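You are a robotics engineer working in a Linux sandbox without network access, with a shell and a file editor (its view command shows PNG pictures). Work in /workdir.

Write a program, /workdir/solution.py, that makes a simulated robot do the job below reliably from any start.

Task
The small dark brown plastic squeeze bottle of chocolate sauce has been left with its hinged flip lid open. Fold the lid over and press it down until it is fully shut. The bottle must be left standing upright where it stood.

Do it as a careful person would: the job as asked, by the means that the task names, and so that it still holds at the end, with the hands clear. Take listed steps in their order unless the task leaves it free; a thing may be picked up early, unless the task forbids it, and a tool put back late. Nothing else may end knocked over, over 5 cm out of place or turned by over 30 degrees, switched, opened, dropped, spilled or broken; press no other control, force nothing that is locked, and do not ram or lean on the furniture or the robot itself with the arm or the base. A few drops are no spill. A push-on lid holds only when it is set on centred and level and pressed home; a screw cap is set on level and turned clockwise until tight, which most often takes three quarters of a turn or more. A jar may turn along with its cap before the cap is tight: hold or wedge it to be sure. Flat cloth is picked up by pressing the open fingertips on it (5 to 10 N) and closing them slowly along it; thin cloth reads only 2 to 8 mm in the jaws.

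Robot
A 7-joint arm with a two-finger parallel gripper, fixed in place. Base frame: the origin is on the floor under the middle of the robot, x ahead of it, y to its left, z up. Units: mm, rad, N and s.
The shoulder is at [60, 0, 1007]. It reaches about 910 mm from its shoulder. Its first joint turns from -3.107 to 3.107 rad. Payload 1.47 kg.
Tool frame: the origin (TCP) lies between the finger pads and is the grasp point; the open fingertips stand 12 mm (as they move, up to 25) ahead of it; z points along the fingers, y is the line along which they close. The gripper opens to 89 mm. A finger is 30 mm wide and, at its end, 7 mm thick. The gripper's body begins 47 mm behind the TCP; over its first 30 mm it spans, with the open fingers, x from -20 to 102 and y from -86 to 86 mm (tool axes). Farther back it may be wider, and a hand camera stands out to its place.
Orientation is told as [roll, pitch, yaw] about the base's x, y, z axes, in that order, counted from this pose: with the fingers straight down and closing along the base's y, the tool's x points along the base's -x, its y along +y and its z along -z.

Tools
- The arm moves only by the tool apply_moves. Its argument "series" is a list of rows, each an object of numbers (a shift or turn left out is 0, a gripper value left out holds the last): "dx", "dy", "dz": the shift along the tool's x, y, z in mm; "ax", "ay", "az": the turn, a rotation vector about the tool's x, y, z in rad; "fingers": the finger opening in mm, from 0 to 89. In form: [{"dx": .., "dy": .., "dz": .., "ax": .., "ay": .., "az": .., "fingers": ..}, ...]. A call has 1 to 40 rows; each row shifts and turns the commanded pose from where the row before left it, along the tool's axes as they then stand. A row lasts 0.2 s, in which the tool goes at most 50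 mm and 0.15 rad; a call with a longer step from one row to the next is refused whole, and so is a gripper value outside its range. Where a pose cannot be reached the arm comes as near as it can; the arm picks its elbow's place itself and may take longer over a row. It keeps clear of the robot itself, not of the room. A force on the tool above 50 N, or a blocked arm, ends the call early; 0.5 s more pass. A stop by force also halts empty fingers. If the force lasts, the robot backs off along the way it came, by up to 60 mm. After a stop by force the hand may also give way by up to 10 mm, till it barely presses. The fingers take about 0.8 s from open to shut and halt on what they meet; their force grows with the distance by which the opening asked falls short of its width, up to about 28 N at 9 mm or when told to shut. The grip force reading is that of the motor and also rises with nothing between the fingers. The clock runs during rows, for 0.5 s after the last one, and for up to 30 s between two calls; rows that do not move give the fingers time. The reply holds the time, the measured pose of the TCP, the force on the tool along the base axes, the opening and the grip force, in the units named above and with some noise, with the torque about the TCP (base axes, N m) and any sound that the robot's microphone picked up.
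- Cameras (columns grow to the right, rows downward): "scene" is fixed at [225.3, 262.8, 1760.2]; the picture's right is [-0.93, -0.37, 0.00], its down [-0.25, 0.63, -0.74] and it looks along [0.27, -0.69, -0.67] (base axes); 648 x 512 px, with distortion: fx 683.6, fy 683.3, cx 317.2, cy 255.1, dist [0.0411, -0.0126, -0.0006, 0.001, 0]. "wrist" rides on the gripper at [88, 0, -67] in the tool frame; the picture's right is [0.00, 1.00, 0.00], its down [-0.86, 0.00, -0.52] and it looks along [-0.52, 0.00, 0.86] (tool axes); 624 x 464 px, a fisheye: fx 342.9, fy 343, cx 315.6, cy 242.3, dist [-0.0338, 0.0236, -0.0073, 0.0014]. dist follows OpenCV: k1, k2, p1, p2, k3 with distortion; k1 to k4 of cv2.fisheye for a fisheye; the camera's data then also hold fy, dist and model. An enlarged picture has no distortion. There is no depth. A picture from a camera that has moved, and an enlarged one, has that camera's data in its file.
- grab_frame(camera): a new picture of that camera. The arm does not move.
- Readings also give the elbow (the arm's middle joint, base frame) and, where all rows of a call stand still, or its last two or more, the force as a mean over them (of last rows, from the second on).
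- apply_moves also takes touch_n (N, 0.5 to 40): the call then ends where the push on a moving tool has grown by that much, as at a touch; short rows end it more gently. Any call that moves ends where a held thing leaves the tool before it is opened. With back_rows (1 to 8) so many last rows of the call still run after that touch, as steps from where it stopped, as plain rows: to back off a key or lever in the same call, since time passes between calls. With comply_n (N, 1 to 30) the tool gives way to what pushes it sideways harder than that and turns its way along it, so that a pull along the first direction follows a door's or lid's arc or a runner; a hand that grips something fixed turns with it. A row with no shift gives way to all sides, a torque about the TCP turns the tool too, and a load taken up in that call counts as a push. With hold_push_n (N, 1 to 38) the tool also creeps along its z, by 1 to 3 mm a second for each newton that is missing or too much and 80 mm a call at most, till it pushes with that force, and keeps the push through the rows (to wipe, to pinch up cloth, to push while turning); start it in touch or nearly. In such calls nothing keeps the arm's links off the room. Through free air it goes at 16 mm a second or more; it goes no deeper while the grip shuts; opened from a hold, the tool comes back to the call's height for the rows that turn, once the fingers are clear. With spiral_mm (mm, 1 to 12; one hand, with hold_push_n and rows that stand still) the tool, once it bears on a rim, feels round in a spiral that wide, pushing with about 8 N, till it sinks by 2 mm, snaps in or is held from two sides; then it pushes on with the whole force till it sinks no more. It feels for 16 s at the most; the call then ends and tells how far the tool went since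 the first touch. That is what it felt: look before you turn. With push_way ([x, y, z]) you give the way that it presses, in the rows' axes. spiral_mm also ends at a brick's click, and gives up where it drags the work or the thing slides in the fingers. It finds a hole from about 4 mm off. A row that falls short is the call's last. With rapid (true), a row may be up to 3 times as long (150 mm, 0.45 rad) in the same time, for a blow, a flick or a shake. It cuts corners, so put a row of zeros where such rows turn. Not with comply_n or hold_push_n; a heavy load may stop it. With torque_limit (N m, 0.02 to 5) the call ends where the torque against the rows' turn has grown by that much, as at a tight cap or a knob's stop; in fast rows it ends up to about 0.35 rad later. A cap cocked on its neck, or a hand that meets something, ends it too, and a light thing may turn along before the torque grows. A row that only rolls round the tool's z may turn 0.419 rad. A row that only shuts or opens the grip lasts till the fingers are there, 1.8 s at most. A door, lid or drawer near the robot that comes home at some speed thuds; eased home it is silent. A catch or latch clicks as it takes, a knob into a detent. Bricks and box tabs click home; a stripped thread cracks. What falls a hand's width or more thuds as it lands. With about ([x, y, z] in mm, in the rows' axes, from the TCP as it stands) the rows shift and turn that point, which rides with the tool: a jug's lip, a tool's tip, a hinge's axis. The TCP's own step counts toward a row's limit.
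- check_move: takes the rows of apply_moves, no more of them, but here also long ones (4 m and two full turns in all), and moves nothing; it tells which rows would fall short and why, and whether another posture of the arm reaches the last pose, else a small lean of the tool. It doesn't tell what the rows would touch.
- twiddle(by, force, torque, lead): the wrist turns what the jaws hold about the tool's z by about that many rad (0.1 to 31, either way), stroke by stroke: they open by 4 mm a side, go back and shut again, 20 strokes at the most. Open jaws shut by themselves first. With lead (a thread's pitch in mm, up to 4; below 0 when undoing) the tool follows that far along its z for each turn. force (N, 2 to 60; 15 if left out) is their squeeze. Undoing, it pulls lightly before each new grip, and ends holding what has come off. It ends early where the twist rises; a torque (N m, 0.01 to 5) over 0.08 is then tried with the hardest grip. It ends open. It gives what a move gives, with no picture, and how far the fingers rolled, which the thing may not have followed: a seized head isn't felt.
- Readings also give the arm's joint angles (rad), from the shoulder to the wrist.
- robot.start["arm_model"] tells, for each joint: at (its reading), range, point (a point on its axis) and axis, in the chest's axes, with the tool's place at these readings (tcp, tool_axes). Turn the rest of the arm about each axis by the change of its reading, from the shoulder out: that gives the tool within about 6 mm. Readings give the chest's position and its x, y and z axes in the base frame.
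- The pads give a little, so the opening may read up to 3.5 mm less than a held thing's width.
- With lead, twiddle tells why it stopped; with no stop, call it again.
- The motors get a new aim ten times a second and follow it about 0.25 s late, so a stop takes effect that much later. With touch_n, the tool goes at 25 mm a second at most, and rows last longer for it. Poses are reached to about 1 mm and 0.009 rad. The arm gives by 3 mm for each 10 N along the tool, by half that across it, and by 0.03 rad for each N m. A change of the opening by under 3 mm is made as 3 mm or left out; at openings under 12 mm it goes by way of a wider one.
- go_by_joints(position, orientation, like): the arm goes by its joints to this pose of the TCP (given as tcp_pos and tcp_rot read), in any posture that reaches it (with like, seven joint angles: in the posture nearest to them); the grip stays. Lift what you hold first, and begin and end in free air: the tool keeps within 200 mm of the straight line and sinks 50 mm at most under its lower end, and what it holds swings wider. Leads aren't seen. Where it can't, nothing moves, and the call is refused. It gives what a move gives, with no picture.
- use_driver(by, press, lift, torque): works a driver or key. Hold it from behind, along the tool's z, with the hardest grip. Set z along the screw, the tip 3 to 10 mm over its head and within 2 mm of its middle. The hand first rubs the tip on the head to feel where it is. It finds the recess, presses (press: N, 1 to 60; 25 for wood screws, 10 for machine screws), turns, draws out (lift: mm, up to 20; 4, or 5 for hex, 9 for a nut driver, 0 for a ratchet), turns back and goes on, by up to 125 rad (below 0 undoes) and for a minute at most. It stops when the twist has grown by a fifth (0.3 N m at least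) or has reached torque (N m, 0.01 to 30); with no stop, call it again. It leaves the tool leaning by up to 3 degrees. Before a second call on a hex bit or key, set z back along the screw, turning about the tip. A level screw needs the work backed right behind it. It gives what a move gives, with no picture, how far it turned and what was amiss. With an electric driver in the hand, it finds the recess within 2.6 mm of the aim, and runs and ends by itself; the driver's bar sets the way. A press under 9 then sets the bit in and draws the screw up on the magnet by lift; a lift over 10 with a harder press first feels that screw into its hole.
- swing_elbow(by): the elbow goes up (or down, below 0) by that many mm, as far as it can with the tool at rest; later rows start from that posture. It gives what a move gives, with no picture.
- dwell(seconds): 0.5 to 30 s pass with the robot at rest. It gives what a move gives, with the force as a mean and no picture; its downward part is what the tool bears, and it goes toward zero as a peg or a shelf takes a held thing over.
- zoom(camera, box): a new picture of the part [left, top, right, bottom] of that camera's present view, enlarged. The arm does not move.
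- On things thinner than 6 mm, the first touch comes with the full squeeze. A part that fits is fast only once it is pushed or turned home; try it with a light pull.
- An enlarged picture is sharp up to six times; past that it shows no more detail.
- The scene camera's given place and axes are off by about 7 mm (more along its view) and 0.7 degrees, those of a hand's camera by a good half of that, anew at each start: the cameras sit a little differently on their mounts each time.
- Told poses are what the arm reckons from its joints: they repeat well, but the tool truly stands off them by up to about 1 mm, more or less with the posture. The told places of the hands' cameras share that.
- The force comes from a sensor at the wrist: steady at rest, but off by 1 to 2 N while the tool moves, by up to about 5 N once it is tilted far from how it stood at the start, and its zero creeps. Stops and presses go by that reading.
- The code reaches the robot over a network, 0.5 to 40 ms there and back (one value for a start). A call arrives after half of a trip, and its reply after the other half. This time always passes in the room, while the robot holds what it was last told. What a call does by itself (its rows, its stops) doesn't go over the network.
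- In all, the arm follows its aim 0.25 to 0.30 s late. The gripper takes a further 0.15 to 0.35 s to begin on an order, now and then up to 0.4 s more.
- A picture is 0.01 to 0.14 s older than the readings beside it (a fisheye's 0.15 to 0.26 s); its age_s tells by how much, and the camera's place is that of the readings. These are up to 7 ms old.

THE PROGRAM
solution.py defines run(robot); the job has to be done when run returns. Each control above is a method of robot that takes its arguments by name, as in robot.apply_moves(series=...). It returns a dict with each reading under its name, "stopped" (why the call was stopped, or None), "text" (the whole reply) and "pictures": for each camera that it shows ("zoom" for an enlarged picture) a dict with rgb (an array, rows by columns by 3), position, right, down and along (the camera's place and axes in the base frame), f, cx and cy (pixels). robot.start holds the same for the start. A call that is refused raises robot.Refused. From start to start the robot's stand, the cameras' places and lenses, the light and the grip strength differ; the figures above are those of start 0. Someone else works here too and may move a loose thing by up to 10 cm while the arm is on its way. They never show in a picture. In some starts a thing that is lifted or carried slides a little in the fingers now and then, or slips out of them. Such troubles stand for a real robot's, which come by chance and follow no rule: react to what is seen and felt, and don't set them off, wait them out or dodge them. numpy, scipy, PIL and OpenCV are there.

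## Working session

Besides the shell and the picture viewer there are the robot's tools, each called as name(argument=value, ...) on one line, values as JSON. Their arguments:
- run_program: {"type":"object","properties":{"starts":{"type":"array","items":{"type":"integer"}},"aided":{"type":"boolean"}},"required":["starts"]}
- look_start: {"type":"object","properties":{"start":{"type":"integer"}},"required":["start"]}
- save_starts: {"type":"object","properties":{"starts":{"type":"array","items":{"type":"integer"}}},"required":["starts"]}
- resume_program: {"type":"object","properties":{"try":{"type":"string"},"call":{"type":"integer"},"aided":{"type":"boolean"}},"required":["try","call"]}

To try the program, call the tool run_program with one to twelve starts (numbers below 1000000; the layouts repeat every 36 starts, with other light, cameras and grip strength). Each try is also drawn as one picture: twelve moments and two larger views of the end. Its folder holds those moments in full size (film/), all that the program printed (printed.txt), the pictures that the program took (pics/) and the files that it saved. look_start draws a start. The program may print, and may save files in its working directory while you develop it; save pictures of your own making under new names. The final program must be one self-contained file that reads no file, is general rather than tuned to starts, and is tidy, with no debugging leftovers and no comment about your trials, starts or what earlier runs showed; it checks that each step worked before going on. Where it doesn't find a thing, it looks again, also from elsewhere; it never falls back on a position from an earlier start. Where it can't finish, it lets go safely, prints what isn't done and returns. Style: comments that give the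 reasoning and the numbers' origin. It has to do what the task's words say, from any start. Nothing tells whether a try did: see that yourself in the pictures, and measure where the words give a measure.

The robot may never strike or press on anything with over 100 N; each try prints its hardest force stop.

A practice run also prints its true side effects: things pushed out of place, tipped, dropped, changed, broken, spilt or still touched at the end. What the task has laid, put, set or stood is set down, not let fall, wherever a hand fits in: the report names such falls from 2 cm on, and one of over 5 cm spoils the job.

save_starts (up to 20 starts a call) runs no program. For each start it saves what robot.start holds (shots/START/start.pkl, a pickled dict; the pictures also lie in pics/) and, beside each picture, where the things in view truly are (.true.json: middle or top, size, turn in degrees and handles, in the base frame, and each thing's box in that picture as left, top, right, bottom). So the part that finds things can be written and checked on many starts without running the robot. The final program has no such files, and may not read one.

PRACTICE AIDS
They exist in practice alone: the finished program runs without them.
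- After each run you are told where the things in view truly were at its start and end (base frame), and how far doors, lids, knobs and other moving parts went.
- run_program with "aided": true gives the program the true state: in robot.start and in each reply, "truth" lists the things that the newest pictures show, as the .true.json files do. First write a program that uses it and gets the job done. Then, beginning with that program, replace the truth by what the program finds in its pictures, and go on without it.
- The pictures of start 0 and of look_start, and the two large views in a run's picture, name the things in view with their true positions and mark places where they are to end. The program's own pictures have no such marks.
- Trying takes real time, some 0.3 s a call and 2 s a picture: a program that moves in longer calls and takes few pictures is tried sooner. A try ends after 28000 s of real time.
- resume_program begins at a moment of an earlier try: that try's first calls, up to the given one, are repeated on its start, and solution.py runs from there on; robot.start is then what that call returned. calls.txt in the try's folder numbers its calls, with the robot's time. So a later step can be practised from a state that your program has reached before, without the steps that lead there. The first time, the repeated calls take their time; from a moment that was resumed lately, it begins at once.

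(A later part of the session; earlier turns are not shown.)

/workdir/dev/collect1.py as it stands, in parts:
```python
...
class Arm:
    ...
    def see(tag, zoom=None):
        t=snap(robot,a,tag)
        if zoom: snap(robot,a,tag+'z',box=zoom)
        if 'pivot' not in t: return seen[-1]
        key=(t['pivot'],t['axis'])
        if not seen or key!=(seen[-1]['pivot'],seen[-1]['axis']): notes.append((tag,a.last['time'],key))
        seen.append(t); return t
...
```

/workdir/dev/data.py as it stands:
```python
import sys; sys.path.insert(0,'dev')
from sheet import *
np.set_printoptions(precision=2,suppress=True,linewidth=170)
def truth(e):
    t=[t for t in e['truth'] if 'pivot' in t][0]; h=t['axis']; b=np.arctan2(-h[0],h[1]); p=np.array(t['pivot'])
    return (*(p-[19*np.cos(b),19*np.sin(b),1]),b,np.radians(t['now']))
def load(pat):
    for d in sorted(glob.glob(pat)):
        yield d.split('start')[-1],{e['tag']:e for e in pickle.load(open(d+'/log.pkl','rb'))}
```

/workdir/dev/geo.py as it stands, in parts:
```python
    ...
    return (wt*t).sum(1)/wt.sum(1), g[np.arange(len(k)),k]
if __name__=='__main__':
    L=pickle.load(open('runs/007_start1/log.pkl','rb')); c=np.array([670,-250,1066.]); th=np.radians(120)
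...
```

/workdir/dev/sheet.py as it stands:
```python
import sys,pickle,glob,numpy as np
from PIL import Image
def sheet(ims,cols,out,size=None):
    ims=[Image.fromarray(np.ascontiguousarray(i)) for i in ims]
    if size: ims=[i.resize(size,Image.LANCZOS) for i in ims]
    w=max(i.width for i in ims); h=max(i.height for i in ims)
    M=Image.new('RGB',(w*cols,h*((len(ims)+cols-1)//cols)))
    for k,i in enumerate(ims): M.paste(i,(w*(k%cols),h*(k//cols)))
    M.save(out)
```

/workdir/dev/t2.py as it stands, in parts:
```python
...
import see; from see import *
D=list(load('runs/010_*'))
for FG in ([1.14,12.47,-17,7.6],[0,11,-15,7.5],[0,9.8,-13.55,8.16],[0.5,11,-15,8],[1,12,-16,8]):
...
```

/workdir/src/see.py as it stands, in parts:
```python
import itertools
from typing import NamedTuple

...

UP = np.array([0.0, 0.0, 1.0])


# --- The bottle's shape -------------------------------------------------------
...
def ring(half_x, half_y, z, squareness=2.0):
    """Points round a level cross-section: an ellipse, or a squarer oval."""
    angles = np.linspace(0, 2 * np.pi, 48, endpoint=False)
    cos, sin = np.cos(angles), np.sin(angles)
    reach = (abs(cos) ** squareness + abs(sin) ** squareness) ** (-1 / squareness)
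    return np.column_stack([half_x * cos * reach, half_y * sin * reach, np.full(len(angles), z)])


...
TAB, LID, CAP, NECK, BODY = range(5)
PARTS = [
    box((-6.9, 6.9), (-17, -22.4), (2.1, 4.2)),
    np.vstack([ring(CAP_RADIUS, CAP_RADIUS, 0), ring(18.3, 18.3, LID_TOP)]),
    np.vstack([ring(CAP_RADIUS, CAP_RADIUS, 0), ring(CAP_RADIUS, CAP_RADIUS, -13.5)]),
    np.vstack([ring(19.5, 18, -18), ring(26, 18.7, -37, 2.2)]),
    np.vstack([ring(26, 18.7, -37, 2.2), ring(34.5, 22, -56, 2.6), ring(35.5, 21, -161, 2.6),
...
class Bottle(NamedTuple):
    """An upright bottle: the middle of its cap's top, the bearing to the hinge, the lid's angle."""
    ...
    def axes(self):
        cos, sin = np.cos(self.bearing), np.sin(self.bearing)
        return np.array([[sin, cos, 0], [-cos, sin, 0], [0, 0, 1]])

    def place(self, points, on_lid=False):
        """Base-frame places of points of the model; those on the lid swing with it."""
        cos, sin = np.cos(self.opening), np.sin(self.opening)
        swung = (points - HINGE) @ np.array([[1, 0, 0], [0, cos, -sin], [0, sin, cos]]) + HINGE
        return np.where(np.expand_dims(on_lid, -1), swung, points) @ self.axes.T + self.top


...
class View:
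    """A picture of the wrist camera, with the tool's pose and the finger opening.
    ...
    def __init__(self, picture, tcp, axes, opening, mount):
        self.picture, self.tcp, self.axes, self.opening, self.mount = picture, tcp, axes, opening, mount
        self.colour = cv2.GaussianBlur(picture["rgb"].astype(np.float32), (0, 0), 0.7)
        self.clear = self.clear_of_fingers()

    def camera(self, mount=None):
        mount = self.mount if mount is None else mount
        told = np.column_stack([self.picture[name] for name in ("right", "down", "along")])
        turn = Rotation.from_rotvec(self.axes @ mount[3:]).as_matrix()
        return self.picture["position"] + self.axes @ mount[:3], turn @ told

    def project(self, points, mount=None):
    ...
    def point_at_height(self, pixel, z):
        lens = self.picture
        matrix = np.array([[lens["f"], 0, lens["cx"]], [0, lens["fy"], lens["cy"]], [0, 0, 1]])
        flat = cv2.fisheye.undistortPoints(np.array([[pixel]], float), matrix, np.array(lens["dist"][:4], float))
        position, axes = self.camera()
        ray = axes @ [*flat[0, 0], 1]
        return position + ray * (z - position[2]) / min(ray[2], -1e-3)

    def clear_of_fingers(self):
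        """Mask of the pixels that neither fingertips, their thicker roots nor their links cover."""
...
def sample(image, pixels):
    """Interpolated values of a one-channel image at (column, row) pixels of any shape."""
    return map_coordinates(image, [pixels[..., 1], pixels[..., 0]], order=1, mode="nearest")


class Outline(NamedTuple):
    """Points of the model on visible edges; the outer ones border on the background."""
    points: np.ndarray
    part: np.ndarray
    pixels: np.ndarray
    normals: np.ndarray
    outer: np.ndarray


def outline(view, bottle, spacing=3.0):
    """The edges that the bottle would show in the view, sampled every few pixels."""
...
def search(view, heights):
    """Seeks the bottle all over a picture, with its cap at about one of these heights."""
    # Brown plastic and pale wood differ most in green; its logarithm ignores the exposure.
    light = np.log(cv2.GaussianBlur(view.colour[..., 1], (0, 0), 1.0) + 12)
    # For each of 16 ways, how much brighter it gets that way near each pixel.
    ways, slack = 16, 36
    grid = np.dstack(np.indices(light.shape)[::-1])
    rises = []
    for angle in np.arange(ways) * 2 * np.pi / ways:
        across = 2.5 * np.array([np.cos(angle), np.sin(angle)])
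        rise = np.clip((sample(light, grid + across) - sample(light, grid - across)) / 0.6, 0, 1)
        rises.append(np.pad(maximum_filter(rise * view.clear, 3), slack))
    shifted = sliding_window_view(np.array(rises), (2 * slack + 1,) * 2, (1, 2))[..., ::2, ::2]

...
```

```bash
cd /workdir; python - <<'EOF'
s=open('src/see.py').read()
i=s.index('class Outline(NamedTuple)')
s=s[:i]+'''class Edges(NamedTuple):
    """Points on a model's visible edges; the outer ones border on the background."""
    pixels_for: Callable
    normals: np.ndarray
    outer: np.ndarray
    in_sight: np.ndarray


def bottle_edges(view, bottle, spacing=3.0):
    """The edges that the bottle would show in the view, sampled every few pixels."""
    hulls, found = [], []
    for part, points in enumerate(PARTS):
        pixels = view.project(bottle.place(points, part <= LID))
        corners = cv2.convexHull(pixels.astype(np.float32), returnPoints=False)[:, 0]
        corners = np.append(corners, corners[0])
        sides = np.diff(pixels[corners], axis=0)
        lengths = np.hypot(*sides.T) + 1e-9
        normals = sides[:, ::-1] * [1, -1] / lengths[:, None]
        ends = np.append(0, np.cumsum(lengths))
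        along = np.arange(0, ends[-1], max(spacing, ends[-1] / 200))
        side = np.searchsorted(ends, along, "right") - 1
        share = ((along - ends[side]) / lengths[side])[:, None]
        hulls.append((normals, (normals * pixels[corners[:-1]]).sum(1)))
        found.append((points[corners[side]] * (1 - share) + points[corners[side + 1]] * share,
                      np.full(len(side), part), pixels[corners[side]] + sides[side] * share, normals[side]))
    points, part, pixels, normals = map(np.concatenate, zip(*found))
    covered = np.array([((pixels + 2 * normals) @ normal.T < offset).all(1) for normal, offset in hulls])
    outer = ~covered.any(0)
    shown = outer | (~covered[TAB] & ((part == LID) | ((part == CAP) & ~covered[LID])))
    return Edges(lambda values: view.project(Bottle(*values).place(points[shown], part[shown] <= LID)),
                 normals[shown], outer[shown], sample(view.clear, pixels[shown]) > 0)


def finger_edges(view, mount):
    """Edges of the open fingers: each pad's end and far side, and the fingertip's back."""
    pad, back = view.opening / 2 + 0.5, view.opening / 2 + 8
    # Two ends and the way outward, in the tool's axes.
    lines = np.array([([-11, pad, 11], [10, pad, 11], [0, 0, 1]),
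                      ([-15, pad, -22], [-15, pad, 7], [-1, 0, 0]),
                      ([15, back, 9], [15, back, -3], [0, 1, 0])])
    first, last, outward = np.swapaxes(np.vstack([lines, lines * [1, -1, 1]]) @ view.axes.T, 0, 1)
    count = 14
    points = np.linspace(first, last, count).reshape(-1, 3) + view.tcp
    pixels = view.project(points, mount)
    along, outward = (view.project(points + 0.01 * np.tile(way, (count, 1)), mount) - pixels
                      for way in (last - first, outward))
    normals = along[:, ::-1] * [1, -1] / np.hypot(*along.T)[:, None]
    normals *= np.sign((outward * normals).sum(1))[:, None]
    every = np.ones(len(points), bool)
    return Edges(lambda values: view.project(points, values), normals, every, every)


def match_edges(view, edges, pixels, reach):
    """How far along each normal a colour edge lies (px), and how distinct it is (0 to 1)."""
    steps = np.arange(-reach - 1, reach + 1.1, 0.5)
    line = pixels[:, None] + edges.normals[:, None] * steps[:, None]
    colour = np.stack([sample(view.colour[..., channel], line) for channel in range(3)], -1)
    rise = colour[:, 4:] - colour[:, :-4]
    steps = steps[2:-2]
    strength = np.linalg.norm(rise, axis=2)
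    # Bottle and fingers are darker than what lies behind them.
    strength[edges.outer[:, None] & (rise[..., 1] < 0)] = 0
    contrast = strength / (colour[:, 2:-2].mean(2) + 20)
    best = np.argmax(contrast * np.exp(-0.5 * (steps / reach) ** 2), axis=1)
    peak = strength ** 4 * (abs(steps - steps[best, None]) <= 1.5) + 1e-9
    offsets = (peak * steps).sum(1) / peak.sum(1)
    return offsets, np.clip(contrast[np.arange(len(best)), best] / 0.4, 0, 1) * edges.in_sight


def fit_edges(view, edges_of, start, spread, reaches):
    """Adjusts a model's values, known to about `spread`, till its edges lie on the picture's.

    Each round seeks the edges within the next of `reaches` (px). Returns the values and,
    for each point of the outer edges, how well the picture bears it out (0 to 1).
    """
    values = np.array(start, float)
    for reach in reaches:
        edges = edges_of(values)
        pixels = edges.pixels_for(values)
        offsets, trust = match_edges(view, edges, pixels, reach)
        slopes = np.column_stack([((edges.pixels_for(values + nudge) - pixels) * edges.normals).sum(1) / 1e-3
                                  for nudge in np.diag(spread) * 1e-3])
        step = np.zeros(len(values))
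        for _ in range(6):
            # Cauchy weights keep shadows, glare and wood grain from pulling the fit.
            weights = trust / (1 + ((offsets - slopes @ step) / max(0.6, reach / 4)) ** 2)
            step = np.linalg.solve(slopes.T * weights @ slopes + np.eye(len(values)),
                                   slopes.T @ (weights * offsets) + (start - values) / spread)
        values += step * spread
    return values, (trust * (abs(offsets - slopes @ step) < 1.2))[edges.outer]


def fit_mount(view):
    """Finds how the camera sits on its mount from the open fingers, whose place is known.

    The told place is off by some 4 mm and 0.4 degrees, too much for a lid of this size.
    Keeps the view's mount where the fingers don't show well.
    """
    spread = np.array([3.0, 3.0, 3.0, 0.006, 0.006, 0.006])
    mount, support = fit_edges(view, lambda values: finger_edges(view, values), np.zeros(6), spread,
                               reaches=(24, 16, 8, 4, 2, 2))
    return mount if support.mean() > 0.9 else view.mount


class Fit(NamedTuple):
    """Evidence counts matched outline against unmatched; support is the matched share."""
    evidence: float
    support: float
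    bottle: Bottle


def fit_bottle(view, guess, reaches=(10, 8, 6, 4, 3, 2, 2)):
    values, support = fit_edges(view, lambda values: bottle_edges(view, Bottle(*values)), np.array(guess),
                                np.array([20, 20, 20, 0.3, 0.3]), reaches)
    return Fit((support - 0.5).sum(), support.mean(), Bottle(*values))


class Matcher:
    """Slides outlines over a picture to where it gets brighter outward along most of them."""
    WAYS = 16
    SLACK = 60
    STRIDE = 3

    def __init__(self, view):
        self.view = view
        grid = np.dstack(np.indices(view.light.shape)[::-1])
        rises = []
        for angle in np.arange(self.WAYS) * 2 * np.pi / self.WAYS:
            across = 2.5 * np.array([np.cos(angle), np.sin(angle)])
            rise = sample(view.light, grid + across) - sample(view.light, grid - across)
            # Capped, so that a few harsh edges can't outweigh a whole outline.
            rises.append(np.pad(maximum_filter(np.clip(rise / 0.6, 0, 1) * view.clear, 5), self.SLACK))
        windows = sliding_window_view(np.array(rises), (2 * self.SLACK + 1,) * 2, (1, 2))
        self.shifted = windows[..., ::self.STRIDE, ::self.STRIDE]

    def slide(self, bottle):
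        edges = bottle_edges(self.view, bottle, spacing=5.0)
        pixels, normals = edges.pixels_for(bottle)[edges.outer], edges.normals[edges.outer]
        columns, rows = np.clip(np.round(pixels).astype(int), 0, np.array(self.view.light.shape[::-1]) - 1).T
        ways = np.round(np.arctan2(normals[:, 1], normals[:, 0]) * self.WAYS / (2 * np.pi)).astype(int)
        scores = self.shifted[ways, rows, columns].mean(0)
        shift = self.STRIDE * np.array(np.unravel_index(scores.argmax(), scores.shape))[::-1] - self.SLACK
        top = self.view.point_at_height(self.view.project(bottle.top) + shift, bottle.z)
        return scores.max(), Bottle(*top, *bottle[3:])

    def best_fit(self, tops, bearings, openings):
        """Tries each top with each bearing and lid angle; fits the likeliest of each angle."""
        fits = []
        for opening in openings:
            guesses = [self.slide(Bottle(*top, *np.radians([bearing, opening]))) for top in tops
                       for bearing in bearings]
            # A long slide changes the perspective, hence the second one.
            fits += [fit_bottle(self.view, self.slide(guess)[1]) for _, guess in sorted(guesses)[-4:]]
        return max(fits)


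def brown_spots(view):
    """Pixels amid dark, reddish patches of about the bottle's size, the most distinct first."""
    red, green = view.colour[..., 0], view.colour[..., 1]
    darkness = np.clip(cv2.GaussianBlur(view.light, (0, 0), 40) - view.light, 0, 0.8)
    patches = cv2.GaussianBlur(darkness * (red > 1.15 * green + 2) * view.clear, (0, 0), 9)
    rows, columns = np.nonzero((patches == maximum_filter(patches, 61)) & (patches > 0.15))
    return np.column_stack([columns, rows])[np.argsort(-patches[rows, columns])]


def search(view, heights):
    """Seeks the bottle all over a picture, within the arm's reach, its cap near one of these heights."""
    matcher = Matcher(view)
    for spot in brown_spots(view)[:8]:
        tops = [view.point_at_height(spot, z - 40) + 40 * UP for z in heights]
        tops = [top for top in tops if np.hypot(*top[:2]) < REACH]
        if tops:
            rough = matcher.best_fit(tops, range(0, 360, 30), (10, 120))
            if rough.support > 0.45:
                rough = max(rough, matcher.best_fit([rough.bottle.top], range(0, 360, 15), range(5, 150, 28)))
            yield rough
'''
s=s.replace("from typing import NamedTuple","from typing import Callable, NamedTuple")
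s=s.replace("UP = np.array([0.0, 0.0, 1.0])\n","UP = np.array([0.0, 0.0, 1.0])\nREACH = 970\n")
s=s.replace("""        self.clear = self.clear_of_fingers()
""","""        # Brown plastic and pale wood differ most in green; its logarithm ignores the exposure.
        self.light = np.log(cv2.GaussianBlur(self.colour[..., 1], (0, 0), 1.0) + 12)
        self.clear = self.clear_of_fingers()
""")
open('src/see.py','w').write(s)
EOF
cat > dev/t3.py <<'EOF'
from data import *
import sys,time; sys.path.insert(0,'src')
import see; from see import *
from multiprocessing import Pool
D=list(load('runs/010_*'))
def job(k):
    cv2.setNumThreads(1)
    s,L=D[k]; out=[]
    e=L['survey']; m=fit_mount(View(e['pic'],e['pos'],e['axes'],e['width'],np.zeros(6)))
    for tag in ('survey','top','behind','folded'):
        e=L[tag]; v=View(e['pic'],e['pos'],e['axes'],e['width'],m); T=Bottle(*truth(e))
        hs=e['pic']['position'][2]-np.geomspace(220,560,9) if tag=='survey' else [T.z+8]
        t=time.process_time(); F=list(search(v,hs)); t=time.process_time()-t
        ev,q,b=max(F)
        d=(np.array(b)-T)*[1,1,1,57.3,57.3]; d[3]=(d[3]+180)%360-180
        out.append(f'{s:>3} {tag:7} {t:.1f}s {ev:.0f} {q:.2f} {np.round(d,1)}   all {[(round(f.support,2),int(np.linalg.norm(f.bottle.top-T.top))) for f in F]}'.replace('np.float64',''))
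    return out
if __name__=='__main__':
    with Pool(2) as p: R=p.map(job,range(len(D)))
    for j in range(4):
        for r in R: print(r[j])
EOF
time OMP_NUM_THREADS=1 OPENBLAS_NUM_THREADS=1 python dev/t3.py
```

```text
  0 survey  4.0s 32 0.86 [-1.4  0.6  3.4  0.3 -0.3]   all [(np.float32(0.86), 3), (np.float32(0.42), 831), (np.float32(0.39), 279), (np.float32(0.37), 478), (np.float32(0.36), 370)]
 10 survey  3.8s 29 0.81 [-2.2  4.4  4.3  1.4 -5.3]   all [(np.float32(0.81), 6), (np.float32(0.19), 795), (np.float32(0.29), 476), (np.float32(0.39), 279), (np.float32(0.8), 2)]
 11 survey  4.1s 35 0.82 [  -2.1    4.     0.8    4.3 -131.1]   all [(np.float32(0.82), 4), (np.float32(0.32), 701), (np.float32(0.43), 379), (np.float32(0.36), 408), (np.float32(0.36), 459)]
 12 survey  6.1s 26 0.76 [   0.     1.8   -3.6  178.3 -139.3]   all [(np.float32(0.76), 4), (np.float32(0.44), 402), (np.float32(0.49), 445), (np.float32(0.45), 407)]
 13 survey  6.8s 31 0.79 [  -0.4   -1.7   -2.9   10.  -131.6]   all [(np.float32(0.79), 3), (np.float32(0.36), 695), (np.float32(0.53), 395), (np.float32(0.45), 473), (np.float32(0.56), 446)]
 14 survey  5.7s 34 0.81 [  -0.2    1.     1.3    1.3 -132.1]   all [(np.float32(0.81), 1), (np.float32(0.28), 677), (np.float32(0.75), 481), (np.float32(0.66), 579)]
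  4 survey  5.9s 21 0.69 [   1.     1.2    1.4 -179.  -145.8]   all [(np.float32(0.69), 2), (np.float32(0.36), 792), (np.float32(0.43), 410), (np.float32(0.48), 429), (np.float32(0.69), 517)]
  5 survey  4.5s 36 0.83 [  -2.9    3.1    2.7    1.3 -131.9]   all [(np.float32(0.83), 5), (np.float32(0.32), 876), (np.float32(0.44), 366), (np.float32(0.65), 479)]
  6 survey  4.1s 32 0.80 [   1.4    3.3    2.6 -178.1 -147.9]   all [(np.float32(0.8), 4), (np.float32(0.35), 827), (np.float32(0.43), 391), (np.float32(0.37), 464), (np.float32(0.36), 391)]
  7 survey  6.7s 28 0.77 [   1.3    1.    -1.1  179.3 -141.1]   all [(np.float32(0.77), 2), (np.float32(0.71), 494), (np.float32(0.76), 513), (np.float32(0.65), 456), (np.float32(0.31), 746)]
  8 survey  5.3s 28 0.76 [  -1.3    5.1    2.9 -179.  -144.5]   all [(np.float32(0.76), 6), (np.float32(0.37), 694), (np.float32(0.45), 474), (np.float32(0.65), 481), (np.float32(0.75), 4)]
  9 survey  7.6s 26 0.74 [  -1.7    3.6    2.    -0.5 -132.3]   all [(np.float32(0.74), 4), (np.float32(0.39), 846), (np.float32(0.67), 478), (np.float32(0.64), 578), (np.float32(0.69), 483)]
  0 top     4.5s 65 0.94 [-0.1 -1.  -2.9  0.2  0.7]   all [(np.float32(0.94), 3), (np.float32(0.21), 234), (np.float32(0.27), 213), (np.float32(0.3), 190), (np.float32(0.19), 281), (np.float32(0.21), 234), (np.float32(0.21), 256), (np.float32(0.3), 192)]
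 10 top     3.1s 66 0.94 [ 0.3  0.5 -0.9  0.3 -0.5]   all [(np.float32(0.94), 1), (np.float32(0.2), 332), (np.float32(0.28), 217), (np.float32(0.26), 208), (np.float32(0.21), 248), (np.float32(0.23), 316), (np.float32(0.25), 205), (np.float32(0.25), 75)]
 11 top     4.3s 40 0.82 [ -1.    0.5  -0.2  -0.2 -15.6]   all [(np.float32(0.82), 1), (np.float32(0.17), 380), (np.float32(0.29), 203), (np.float32(0.2), 281), (np.float32(0.3), 203), (np.float32(0.23), 168), (np.float32(0.16), 265), (np.float32(0.25), 215)]
 12 top     4.5s 38 0.81 [ -0.3   1.2  -1.5  -0.2 -15. ]   all [(np.float32(0.81), 1), (np.float32(0.21), 351), (np.float32(0.29), 166), (np.float32(0.2), 252), (np.float32(0.26), 370), (np.float32(0.3), 264), (np.float32(0.29), 212), (np.float32(0.27), 197)]
 13 top     4.7s 61 0.91 [-1.  -0.1 -2.  -0.1  0.2]   all [(np.float32(0.91), 2), (np.float32(0.32), 150), (np.float32(0.28), 204), (np.float32(0.25), 263), (np.float32(0.21), 297), (np.float32(0.27), 210), (np.float32(0.26), 165), (np.float32(0.2), 231)]
 14 top     4.7s 62 0.95 [ 0.1 -0.2 -1.9  0.1  0.8]   all [(np.float32(0.95), 1), (np.float32(0.13), 363), (np.float32(0.32), 169), (np.float32(0.33), 191), (np.float32(0.18), 242), (np.float32(0.25), 349), (np.float32(0.24), 249), (np.float32(0.24), 90)]
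  4 top     3.9s 57 0.90 [ 0.5 -0.4 -1.1  0.2  0.7]   all [(np.float32(0.9), 1), (np.float32(0.28), 149), (np.float32(0.27), 210), (np.float32(0.21), 286), (np.float32(0.23), 279), (np.float32(0.27), 207), (np.float32(0.27), 107)]
  5 top     4.6s 63 0.96 [-0.4  0.7 -0.8 -0.3  0.3]   all [(np.float32(0.96), 1), (np.float32(0.28), 155), (np.float32(0.15), 354), (np.float32(0.29), 204), (np.float32(0.29), 204), (np.float32(0.22), 262), (np.float32(0.21), 254), (np.float32(0.21), 168)]
  6 top     3.7s 58 0.91 [ 1.2  0.6 -1.9  0.6  0.5]   all [(np.float32(0.91), 2), (np.float32(0.3), 210), (np.float32(0.19), 322), (np.float32(0.22), 273), (np.float32(0.28), 192), (np.float32(0.23), 268), (np.float32(0.28), 172), (np.float32(0.25), 228)]
  7 top     4.4s 64 0.97 [ 0.5 -0.2 -1.2  0.3  0.2]   all [(np.float32(0.97), 1), (np.float32(0.27), 369), (np.float32(0.29), 208), (np.float32(0.29), 144), (np.float32(0.25), 246), (np.float32(0.27), 340), (np.float32(0.28), 209), (np.float32(0.28), 252)]
  8 top     4.3s 36 0.79 [  0.4   1.1  -0.1   0.2 -15. ]   all [(np.float32(0.79), 1), (np.float32(0.29), 150), (np.float32(0.29), 206), (np.float32(0.21), 285), (np.float32(0.21), 380), (np.float32(0.27), 243), (np.float32(0.22), 268), (np.float32(0.24), 160)]
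  9 top     4.7s 65 0.96 [ 0.4  1.  -2.2 -0.3  0.4]   all [(np.float32(0.96), 2), (np.float32(0.23), 337), (np.float32(0.27), 203), (np.float32(0.22), 323), (np.float32(0.18), 407), (np.float32(0.27), 204), (np.float32(0.24), 247), (np.float32(0.18), 305)]
  0 behind  7.1s 75 0.82 [-0.4 -1.3 -0.6  0.   0.3]   all [(np.float32(0.32), 30), (np.float32(0.22), 23), (np.float32(0.82), 1), (np.float32(0.82), 1), (np.float32(0.82), 1), (np.float32(0.17), 135), (np.float32(0.16), 203), (np.float32(0.23), 199)]
 10 behind  4.6s 75 0.82 [-0.4 -0.4 -0.1  0.3 -0.2]   all [(np.float32(0.27), 37), (np.float32(0.2), 19), (np.float32(0.82), 0), (np.float32(0.82), 0), (np.float32(0.22), 207), (np.float32(0.16), 278), (np.float32(0.05), 275), (np.float32(0.14), 150)]
 11 behind  5.0s 78 0.83 [-0.8 -0.3 -0.4  0.1 -0.4]   all [(np.float32(0.29), 5), (np.float32(0.42), 2), (np.float32(0.83), 0), (np.float32(0.83), 0), (np.float32(0.22), 196), (np.float32(0.16), 114), (np.float32(0.23), 129), (np.float32(0.07), 274)]
 12 behind  5.1s 69 0.81 [-0.3  0.1 -0.6  0.1 -0.6]   all [(np.float32(0.24), 24), (np.float32(0.28), 31), (np.float32(0.81), 0), (np.float32(0.12), 201), (np.float32(0.21), 230), (np.float32(0.07), 284), (np.float32(0.17), 115), (np.float32(0.15), 245)]
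 13 behind  6.1s 82 0.86 [-1.1 -0.7 -1.2  0.1 -0.1]   all [(np.float32(0.34), 20), (np.float32(0.32), 11), (np.float32(0.86), 1), (np.float32(0.26), 199), (np.float32(0.16), 145), (np.float32(0.86), 1), (np.float32(0.18), 149), (np.float32(0.07), 272)]
 14 behind  6.5s 75 0.83 [-0.3 -0.5  0.1 -0.1  0. ]   all [(np.float32(0.25), 24), (np.float32(0.2), 17), (np.float32(0.83), 0), (np.float32(0.83), 0), (np.float32(0.2), 204), (np.float32(0.24), 117), (np.float32(0.15), 245), (np.float32(0.14), 158)]
  4 behind  5.7s 77 0.83 [ 0.  -0.6 -0.   0.2  0.1]   all [(np.float32(0.33), 19), (np.float32(0.27), 38), (np.float32(0.83), 0), (np.float32(0.17), 113), (np.float32(0.83), 0), (np.float32(0.11), 154), (np.float32(0.24), 201), (np.float32(0.24), 240)]
  5 behind  6.4s 82 0.87 [-0.1  0.  -0.4 -0.1  0.1]   all [(np.float32(0.34), 19), (np.float32(0.3), 21), (np.float32(0.87), 0), (np.float32(0.87), 0), (np.float32(0.23), 200), (np.float32(0.18), 234), (np.float32(0.16), 257), (np.float32(0.21), 114)]
  6 behind  5.3s 77 0.83 [-0.1 -0.3 -0.6  0.4 -0.2]   all [(np.float32(0.31), 23), (np.float32(0.22), 12), (np.float32(0.83), 0), (np.float32(0.83), 0), (np.float32(0.17), 115), (np.float32(0.11), 152), (np.float32(0.24), 201), (np.float32(0.16), 207)]
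  7 behind  6.2s 76 0.83 [ 0.  -0.2 -0.6  0.1 -0.5]   all [(np.float32(0.3), 22), (np.float32(0.31), 38), (np.float32(0.83), 0), (np.float32(0.83), 0), (np.float32(0.13), 219), (np.float32(0.18), 216), (np.float32(0.07), 274), (np.float32(0.11), 272)]
  8 behind  5.6s 81 0.85 [-0.2  0.5 -0.2  0.1 -0.3]   all [(np.float32(0.34), 22), (np.float32(0.25), 6), (np.float32(0.85), 0), (np.float32(0.18), 122), (np.float32(0.85), 0), (np.float32(0.12), 157), (np.float32(0.23), 199), (np.float32(0.18), 204)]
  9 behind  6.2s 76 0.84 [-0.   0.5 -0.9 -0.1 -0.1]   all [(np.float32(0.38), 8), (np.float32(0.27), 38), (np.float32(0.84), 1), (np.float32(0.84), 1), (np.float32(0.15), 197), (np.float32(0.12), 305), (np.float32(0.14), 239), (np.float32(0.2), 114)]
  0 folded  4.9s 36 0.82 [-0.3 -1.6 -1.7 -0.   3.5]   all [(np.float32(0.82), 2), (np.float32(0.23), 322), (np.float32(0.26), 220), (np.float32(0.24), 210), (np.float32(0.2), 237), (np.float32(0.19), 278), (np.float32(0.19), 234), (np.float32(0.23), 210)]
 10 folded  3.3s 35 0.86 [ 0.4 -0.2 -0.6 -0.1  0.8]   all [(np.float32(0.28), 346), (np.float32(0.86), 0), (np.float32(0.25), 202), (np.float32(0.26), 209), (np.float32(0.2), 314), (np.float32(0.17), 229), (np.float32(0.25), 261), (np.float32(0.19), 57)]
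 11 folded  4.1s 33 0.81 [-0.7  0.7 -0.8  0.  -2.3]   all [(np.float32(0.81), 1), (np.float32(0.18), 368), (np.float32(0.29), 199), (np.float32(0.28), 205), (np.float32(0.23), 312), (np.float32(0.22), 236), (np.float32(0.24), 154), (np.float32(0.25), 229)]
 12 folded  5.1s 33 0.83 [ 0.1  0.8 -1.5  0.3 -0.3]   all [(np.float32(0.83), 1), (np.float32(0.83), 1), (np.float32(0.24), 307), (np.float32(0.22), 333), (np.float32(0.31), 261), (np.float32(0.24), 223), (np.float32(0.21), 243), (np.float32(0.26), 204)]
 13 folded  4.1s 35 0.86 [-1.2 -0.4 -1.3 -0.1  1. ]   all [(np.float32(0.86), 1), (np.float32(0.28), 148), (np.float32(0.28), 204), (np.float32(0.2), 341), (np.float32(0.26), 250), (np.float32(0.23), 254), (np.float32(0.17), 278), (np.float32(0.3), 127)]
 14 folded  3.4s 41 0.88 [ 0.8 -0.7  0.1  0.1  2.3]   all [(np.float32(0.88), 1), (np.float32(0.19), 336), (np.float32(0.28), 169), (np.float32(0.28), 215), (np.float32(0.2), 243), (np.float32(0.26), 339), (np.float32(0.26), 206), (np.float32(0.19), 113)]
  4 folded  4.1s 35 0.82 [ 0.7 -0.7 -1.1 -0.4  2.3]   all [(np.float32(0.31), 146), (np.float32(0.82), 1), (np.float32(0.27), 207), (np.float32(0.28), 404), (np.float32(0.24), 250), (np.float32(0.25), 208), (np.float32(0.23), 127)]
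  5 folded  3.7s 35 0.82 [-0.7  0.6 -1.2  0.3  0.9]   all [(np.float32(0.3), 154), (np.float32(0.82), 1), (np.float32(0.22), 343), (np.float32(0.26), 202), (np.float32(0.27), 202), (np.float32(0.19), 311), (np.float32(0.22), 310), (np.float32(0.17), 146)]
  6 folded  4.5s 38 0.83 [ 1.1  0.1 -1.7 -0.4  1.6]   all [(np.float32(0.83), 1), (np.float32(0.28), 209), (np.float32(0.18), 392), (np.float32(0.24), 237), (np.float32(0.31), 207), (np.float32(0.19), 264), (np.float32(0.27), 159), (np.float32(0.25), 298)]
  7 folded  4.2s 36 0.83 [ 0.6 -0.1 -0.4 -0.5  0.6]   all [(np.float32(0.25), 358), (np.float32(0.83), 0), (np.float32(0.29), 141), (np.float32(0.27), 205), (np.float32(0.25), 224), (np.float32(0.25), 319), (np.float32(0.26), 201), (np.float32(0.23), 196)]
  8 folded  4.2s 39 0.86 [ 0.1  0.5 -1.  -0.5  0.1]   all [(np.float32(0.29), 147), (np.float32(0.86), 1), (np.float32(0.28), 204), (np.float32(0.26), 236), (np.float32(0.27), 236), (np.float32(0.23), 255), (np.float32(0.22), 269), (np.float32(0.27), 157)]
  9 folded  5.0s 37 0.86 [-0.   1.  -1.6  0.2  1.1]   all [(np.float32(0.22), 359), (np.float32(0.86), 1), (np.float32(0.86), 1), (np.float32(0.24), 206), (np.float32(0.3), 366), (np.float32(0.19), 245), (np.float32(0.29), 204), (np.float32(0.24), 247)]
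real	2m2.607s
user	3m56.344s
sys	0m1.579s
```

```bash
cd /workdir; python - <<'EOF'
s=open('src/see.py').read()
s=s.replace("""    covered = np.array([((pixels + 2 * normals) @ normal.T < offset).all(1) for normal, offset in hulls])
""","""    # Where the edges of two parts coincide, only the earlier part's counts.
    covered = np.array([(pixels @ normal.T - offset).max(1) < np.where(part > other, 0.3, -0.3)
                        for other, (normal, offset) in enumerate(hulls)])
""")
open('src/see.py','w').write(s)
EOF
cat > dev/t4.py <<'EOF'
from data import *
import sys,time; sys.path.insert(0,'src')
import see; from see import *
from multiprocessing import Pool
D=list(load('runs/010_*'))
def job(k):
    cv2.setNumThreads(1)
    s,L=D[k]; out=[]
    e=L['survey']; m=fit_mount(View(e['pic'],e['pos'],e['axes'],e['width'],np.zeros(6)))
    v=View(e['pic'],e['pos'],e['axes'],e['width'],m); T=Bottle(*truth(e))
    hs=e['pic']['position'][2]-np.geomspace(220,560,9)
    F=list(search(v,hs)); im=np.ascontiguousarray(e['pic']['rgb']).copy(); txt=f'{s} '
    for f in F:
        if f.support<.5: continue
        E=bottle_edges(v,f.bottle); px=E.pixels_for(f.bottle)[E.outer]
        for p in px: cv2.circle(im,tuple(np.round(p).astype(int).tolist()),0,(0,255,0),-1)
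        pts=np.vstack([ring(12,12,z) for z in (-5,-20,-35,-50)])
        c=np.stack([sample(v.colour[...,i],v.project(f.bottle.place(pts))) for i in range(3)],-1)+4
        W=np.median(v.colour[v.clear>0],0)
        txt+=f'| {f.evidence:.0f} {f.support:.2f} d={np.linalg.norm(f.bottle.top-T.top):.0f} op={np.degrees(f.bottle.opening):.0f} rg={np.median(c[:,0]/c[:,1]):.2f} bg={np.median(c[:,2]/c[:,1]):.2f} g={np.median(c[:,1])/W[1]:.2f} '
    return txt,im
if __name__=='__main__':
    with Pool(2) as p: R=p.map(job,range(len(D)))
    for r in R: print(r[0])
    sheet([R[k][1] for k in (5,6,9,11)],2,'/tmp/a.png')
EOF
time OMP_NUM_THREADS=1 OPENBLAS_NUM_THREADS=1 python dev/t4.py
```

```text
0 | 30 0.84 d=2 op=120 rg=1.55 bg=0.73 g=0.40 
10 | 26 0.82 d=5 op=116 rg=1.58 bg=0.74 g=0.38 | 28 0.84 d=8 op=115 rg=1.58 bg=0.74 g=0.38 
11 | 30 0.87 d=5 op=118 rg=1.67 bg=0.56 g=0.36 
12 | 20 0.76 d=4 op=120 rg=1.48 bg=0.83 g=0.47 | 1 0.51 d=408 op=-10 rg=1.69 bg=0.73 g=0.54 | 3 0.54 d=500 op=101 rg=1.51 bg=0.74 g=0.61 
13 | 22 0.78 d=2 op=118 rg=1.63 bg=0.66 g=0.38 | 2 0.53 d=404 op=-9 rg=1.74 bg=0.72 g=0.48 | 0 0.50 d=475 op=158 rg=1.08 bg=0.91 g=0.34 | 2 0.52 d=402 op=-10 rg=1.67 bg=0.72 g=0.48 
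14 | 24 0.80 d=5 op=116 rg=1.51 bg=0.81 g=0.42 | 7 0.59 d=408 op=-13 rg=1.63 bg=0.76 g=0.53 | 6 0.61 d=594 op=115 rg=1.02 bg=0.79 g=0.71 
4 | 1 0.52 d=441 op=158 rg=1.13 bg=0.94 g=0.36 | 9 0.67 d=605 op=167 rg=1.08 bg=0.76 g=0.65 
5 | 30 0.88 d=7 op=116 rg=1.78 bg=0.60 g=0.35 
6 | 28 0.83 d=4 op=118 rg=1.74 bg=0.57 g=0.31 
7 | 22 0.78 d=2 op=120 rg=1.53 bg=0.80 g=0.44 | 10 0.65 d=494 op=112 rg=1.18 bg=0.72 g=0.56 | 13 0.71 d=527 op=-11 rg=1.14 bg=0.72 g=0.57 | 2 0.52 d=428 op=-10 rg=1.71 bg=0.71 g=0.55 
8 | 2 0.53 d=208 op=14 rg=1.69 bg=0.76 g=0.40 | 0 0.51 d=403 op=-15 rg=1.63 bg=0.74 g=0.50 | 22 0.77 d=7 op=117 rg=1.76 bg=0.67 g=0.37 
9 | 20 0.75 d=6 op=116 rg=1.53 bg=0.77 g=0.42 | 2 0.53 d=399 op=-12 rg=1.58 bg=0.74 g=0.50 | 7 0.62 d=586 op=113 rg=1.03 bg=0.77 g=0.62 
real	0m38.534s
user	1m8.674s
sys	0m0.624s
```

View /tmp/a.png

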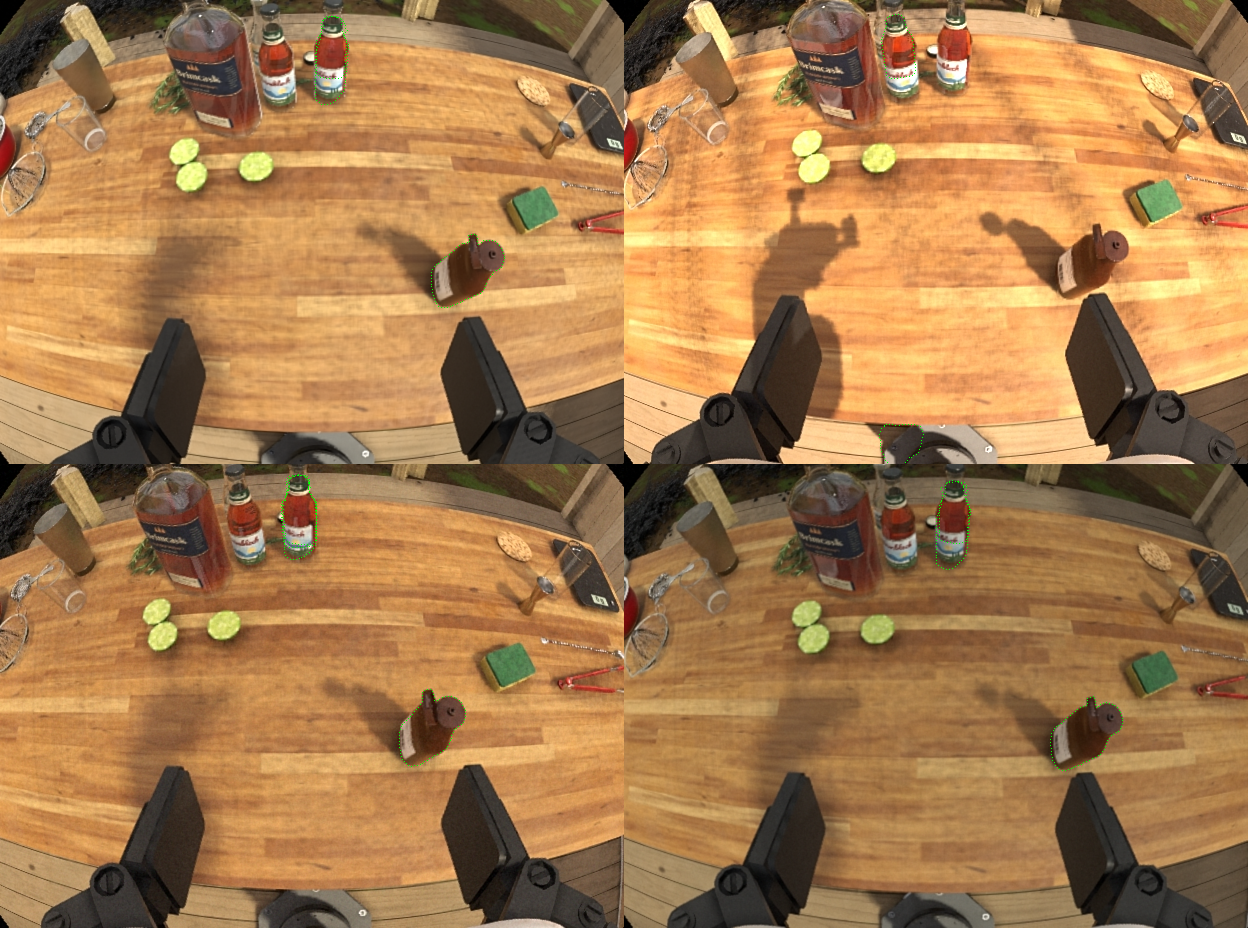

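```bash
cd /workdir; cat > dev/t5.py <<'EOF'
from data import *
import sys,time; sys.path.insert(0,'src')
import see; from see import *
D=list(load('runs/010_*')); ims=[]
for s,L in D:
    e=L['survey']; v=View(e['pic'],e['pos'],e['axes'],e['width'],np.zeros(6)); T=Bottle(*truth(e))
    S=brown_spots(v); c=v.project(T.top-40*UP); d=np.linalg.norm(S-c,axis=1)
    print(s,len(S),d.argmin(),round(d.min()),end=' | ')
    if s in('4','8'):
        red, green = v.colour[..., 0], v.colour[..., 1]
        darkness = np.clip(cv2.GaussianBlur(v.light, (0, 0), 40) - v.light, 0, 0.8)
        p=darkness * (red > 1.15 * green + 2) * v.clear
        im=np.dstack([(p*300).clip(0,255).astype(np.uint8)]*3).copy()
        for i,q in enumerate(S): cv2.putText(im,str(i),tuple(q.tolist()),0,.5,(255,0,0),1)
        ims+=[im,e['pic']['rgb']]
sheet(ims,2,'/tmp/a.png')
EOF
python dev/t5.py
```

```text
0 16 0 5 | 10 16 0 15 | 11 17 0 14 | 12 20 0 17 | 13 21 0 14 | 14 19 0 12 | 4 22 0 7 | 5 18 0 12 | 6 17 0 5 | 7 17 0 10 | 8 22 0 11 | 9 16 0 15 | 
```

View /tmp/a.png

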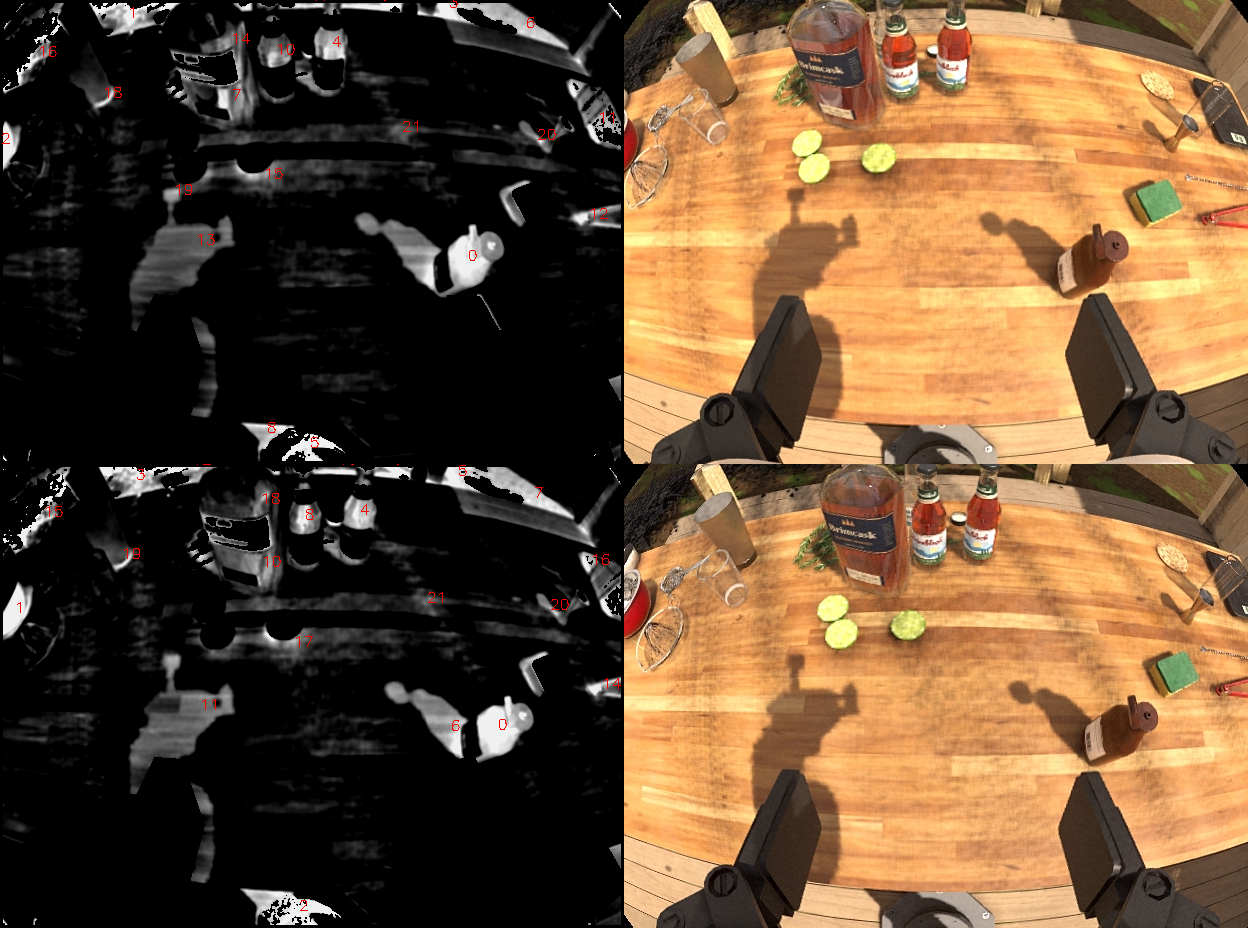

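```bash
cd /workdir; python - <<'EOF'
s=open('src/see.py').read()
i=s.index('    def best_fit(self')
j=s.index('def brown_spots')
s=s[:i]+'''    def best_fit(self, tops, bearings, openings):
        """For each top and lid angle, fits the two likeliest bearings; returns the best fit."""
        fits = []
        for top, opening in itertools.product(tops, openings):
            guesses = sorted(self.slide(Bottle(*top, *np.radians([bearing, opening]))) for bearing in bearings)
            # A long slide changes the perspective, hence the second one.
            fits += [fit_bottle(self.view, self.slide(guess)[1]) for _, guess in guesses[-2:]]
        return max(fits)


'''+s[j:]
i=s.index('def search(view')
s=s[:i]+'''def is_bottle(view, fit):
    """Whether most of the outline matches, the lid's angle is possible and the inside is brown."""
    inside = view.project(fit.bottle.place(np.vstack([ring(12, 12, z) for z in (-5, -20, -35, -50)])))
    red, green = (sample(view.colour[..., channel], inside) + 4 for channel in (0, 1))
    # The bottle's red is about 1.5 times its green; grey things stay under 1.2.
    return fit.support > 0.62 and np.median(red / green) > 1.22


def search(view, heights):
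    """Seeks the bottle all over a picture, within the arm's reach, its cap near one of these heights."""
    matcher = Matcher(view)
    fits = []
    for spot in brown_spots(view)[:4]:
        tops = [view.point_at_height(spot, z - 40) + 40 * UP for z in heights]
        tops = [top for top in tops if np.hypot(*top[:2]) < REACH]
        if tops:
            fits.append(matcher.best_fit(tops, range(0, 360, 30), (10, 120)))
            if fits[-1].support > 0.4:
                fits.append(matcher.best_fit([fits[-1].bottle.top], range(0, 360, 15), range(0, 151, 15)))
    return [fit for fit in fits if is_bottle(view, fit)], fits
'''
s=s.replace("def fit_bottle(view, guess, reaches=(10, 8, 6, 4, 3, 2, 2)):","def fit_bottle(view, guess, reaches=(7, 5, 4, 3, 2, 2)):")
open('src/see.py','w').write(s)
EOF
cat > dev/t3.py <<'EOF'
from data import *
import sys,time; sys.path.insert(0,'src')
import see; from see import *
from multiprocessing import Pool
D=list(load('runs/010_*')); TAGS=('survey','top','folded')
def job(k):
    cv2.setNumThreads(1)
    s,L=D[k]; out=[]
    e=L['survey']; m=fit_mount(View(e['pic'],e['pos'],e['axes'],e['width'],np.zeros(6)))
    for tag in TAGS:
        e=L[tag]; v=View(e['pic'],e['pos'],e['axes'],e['width'],m); T=Bottle(*truth(e))
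        hs=e['pic']['position'][2]-np.geomspace(220,560,9) if tag=='survey' else [T.z+8]
        t=time.process_time(); G,F=search(v,hs); t=time.process_time()-t
        ev,q,b=max(G or F)
        d=(np.array(b)-T)*[1,1,1,57.3,57.3]; d[3]=(d[3]+180)%360-180
        fp=lambda F:max([f.support for f in F if np.linalg.norm(f.bottle.top-T.top)>20],default=0)
        out.append(f'{s:>3} {tag:7} {t:.1f}s {len(G)} {ev:.0f} {q:.2f} {np.round(d,1)}  false {fp(F):.2f} passed {fp(G):.2f}')
    return out
if __name__=='__main__':
    with Pool(2) as p: R=p.map(job,range(len(D)))
    for j in range(len(TAGS)):
        for r in R: print(r[j])
EOF
time OMP_NUM_THREADS=1 OPENBLAS_NUM_THREADS=1 python dev/t3.py
```

```text
  0 survey  5.5s 2 30 0.84 [-0.3 -0.8  1.3  0.3  0.1]  false 0.46 passed 0.00
 10 survey  4.2s 2 26 0.81 [-1.4  3.3  2.4  1.  -4.3]  false 0.36 passed 0.00
 11 survey  5.3s 2 30 0.87 [-2.3  4.4  1.7  0.4 -2.4]  false 0.42 passed 0.00
 12 survey  4.5s 2 20 0.76 [-0.3  1.8 -3.1 -0.5  0.3]  false 0.50 passed 0.00
 13 survey  5.1s 2 24 0.81 [-2.4  3.   3.2  0.6 -1.8]  false 0.49 passed 0.00
 14 survey  7.0s 2 25 0.81 [-1.1  3.   3.6  1.5 -3.3]  false 0.65 passed 0.00
  4 survey  3.6s 2 13 0.66 [ 0.5  2.   2.9  2.3 -3.6]  false 0.35 passed 0.00
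  5 survey  3.5s 2 30 0.85 [-3.4  3.5  3.8 -0.2 -1.1]  false 0.38 passed 0.00
  6 survey  5.0s 2 28 0.83 [ 1.4  3.1  2.7  1.5 -1.8]  false 0.41 passed 0.00
  7 survey  6.9s 2 22 0.78 [ 1.5  0.3 -1.9  0.   0.1]  false 0.73 passed 0.00
  8 survey  6.1s 2 22 0.77 [-1.4  5.3  3.4  1.1 -2.5]  false 0.49 passed 0.00
  9 survey  6.9s 2 21 0.76 [-2.1  4.6  3.4  0.6 -2.7]  false 0.64 passed 0.00
  0 top     2.0s 2 60 0.95 [-0.1 -1.  -2.8  0.2  0.5]  false 0.27 passed 0.00
 10 top     2.6s 1 60 0.92 [ 0.3  0.5 -1.   0.3 -0.6]  false 0.60 passed 0.00
 11 top     2.3s 1 58 0.92 [-1.   0.3 -1.2 -0.1 -0.2]  false 0.42 passed 0.00
 12 top     2.7s 2 56 0.93 [-0.3  1.1 -2.2 -0.3 -0.5]  false 0.29 passed 0.00
 13 top     2.7s 2 55 0.90 [-1.  -0.1 -2.1 -0.1  0.1]  false 0.29 passed 0.00
 14 top     2.7s 2 58 0.95 [ 0.1 -0.2 -1.9  0.1  0.6]  false 0.34 passed 0.00
  4 top     2.6s 2 51 0.88 [ 0.5 -0.4 -1.1  0.2  0.5]  false 0.28 passed 0.00
  5 top     2.4s 2 58 0.95 [-0.4  0.7 -0.7 -0.3  0.1]  false 0.32 passed 0.00
  6 top     2.5s 1 52 0.90 [ 1.2  0.7 -1.7  0.6  0.1]  false 0.60 passed 0.00
  7 top     2.6s 2 57 0.95 [ 0.5 -0.1 -1.   0.2 -0.3]  false 0.30 passed 0.00
  8 top     2.5s 1 32 0.76 [  0.4   1.1  -0.3   0.1 -14.9]  false 0.49 passed 0.00
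  9 top     2.4s 2 60 0.95 [ 0.4  1.  -2.2 -0.3  0.2]  false 0.31 passed 0.00
  0 folded  2.6s 2 30 0.83 [-0.3 -1.7 -1.6 -0.1  4. ]  false 0.28 passed 0.00
 10 folded  2.6s 2 34 0.87 [ 0.3 -0.2 -0.9 -0.1  1.2]  false 0.29 passed 0.00
 11 folded  2.4s 2 30 0.84 [-0.7  0.7 -0.8 -0.1 -2. ]  false 0.32 passed 0.00
 12 folded  3.9s 4 31 0.84 [ 0.   0.7 -1.8  0.4 -0.1]  false 0.26 passed 0.00
 13 folded  2.5s 2 32 0.86 [-1.2 -0.5 -1.2 -0.   1.3]  false 0.31 passed 0.00
 14 folded  2.8s 2 34 0.87 [ 0.8 -0.7 -0.1  0.1  2.3]  false 0.32 passed 0.00
  4 folded  2.5s 1 32 0.84 [ 0.7 -0.8 -1.2 -0.4  2.5]  false 0.28 passed 0.00
  5 folded  2.5s 2 30 0.84 [-0.9  0.5 -1.8  0.1  3.3]  false 0.29 passed 0.00
  6 folded  2.7s 2 32 0.84 [ 1.1  0.1 -1.9 -0.5  1.7]  false 0.31 passed 0.00
  7 folded  2.5s 2 32 0.85 [ 0.6 -0.1 -0.7 -0.5  0.9]  false 0.28 passed 0.00
  8 folded  2.7s 2 33 0.86 [ 0.2  0.5 -0.9 -0.5 -0.2]  false 0.31 passed 0.00
  9 folded  3.3s 4 32 0.86 [-0.1  1.  -1.8  0.3  1.1]  false 0.28 passed 0.00
real	1m10.494s
user	2m6.511s
sys	0m1.251s
```

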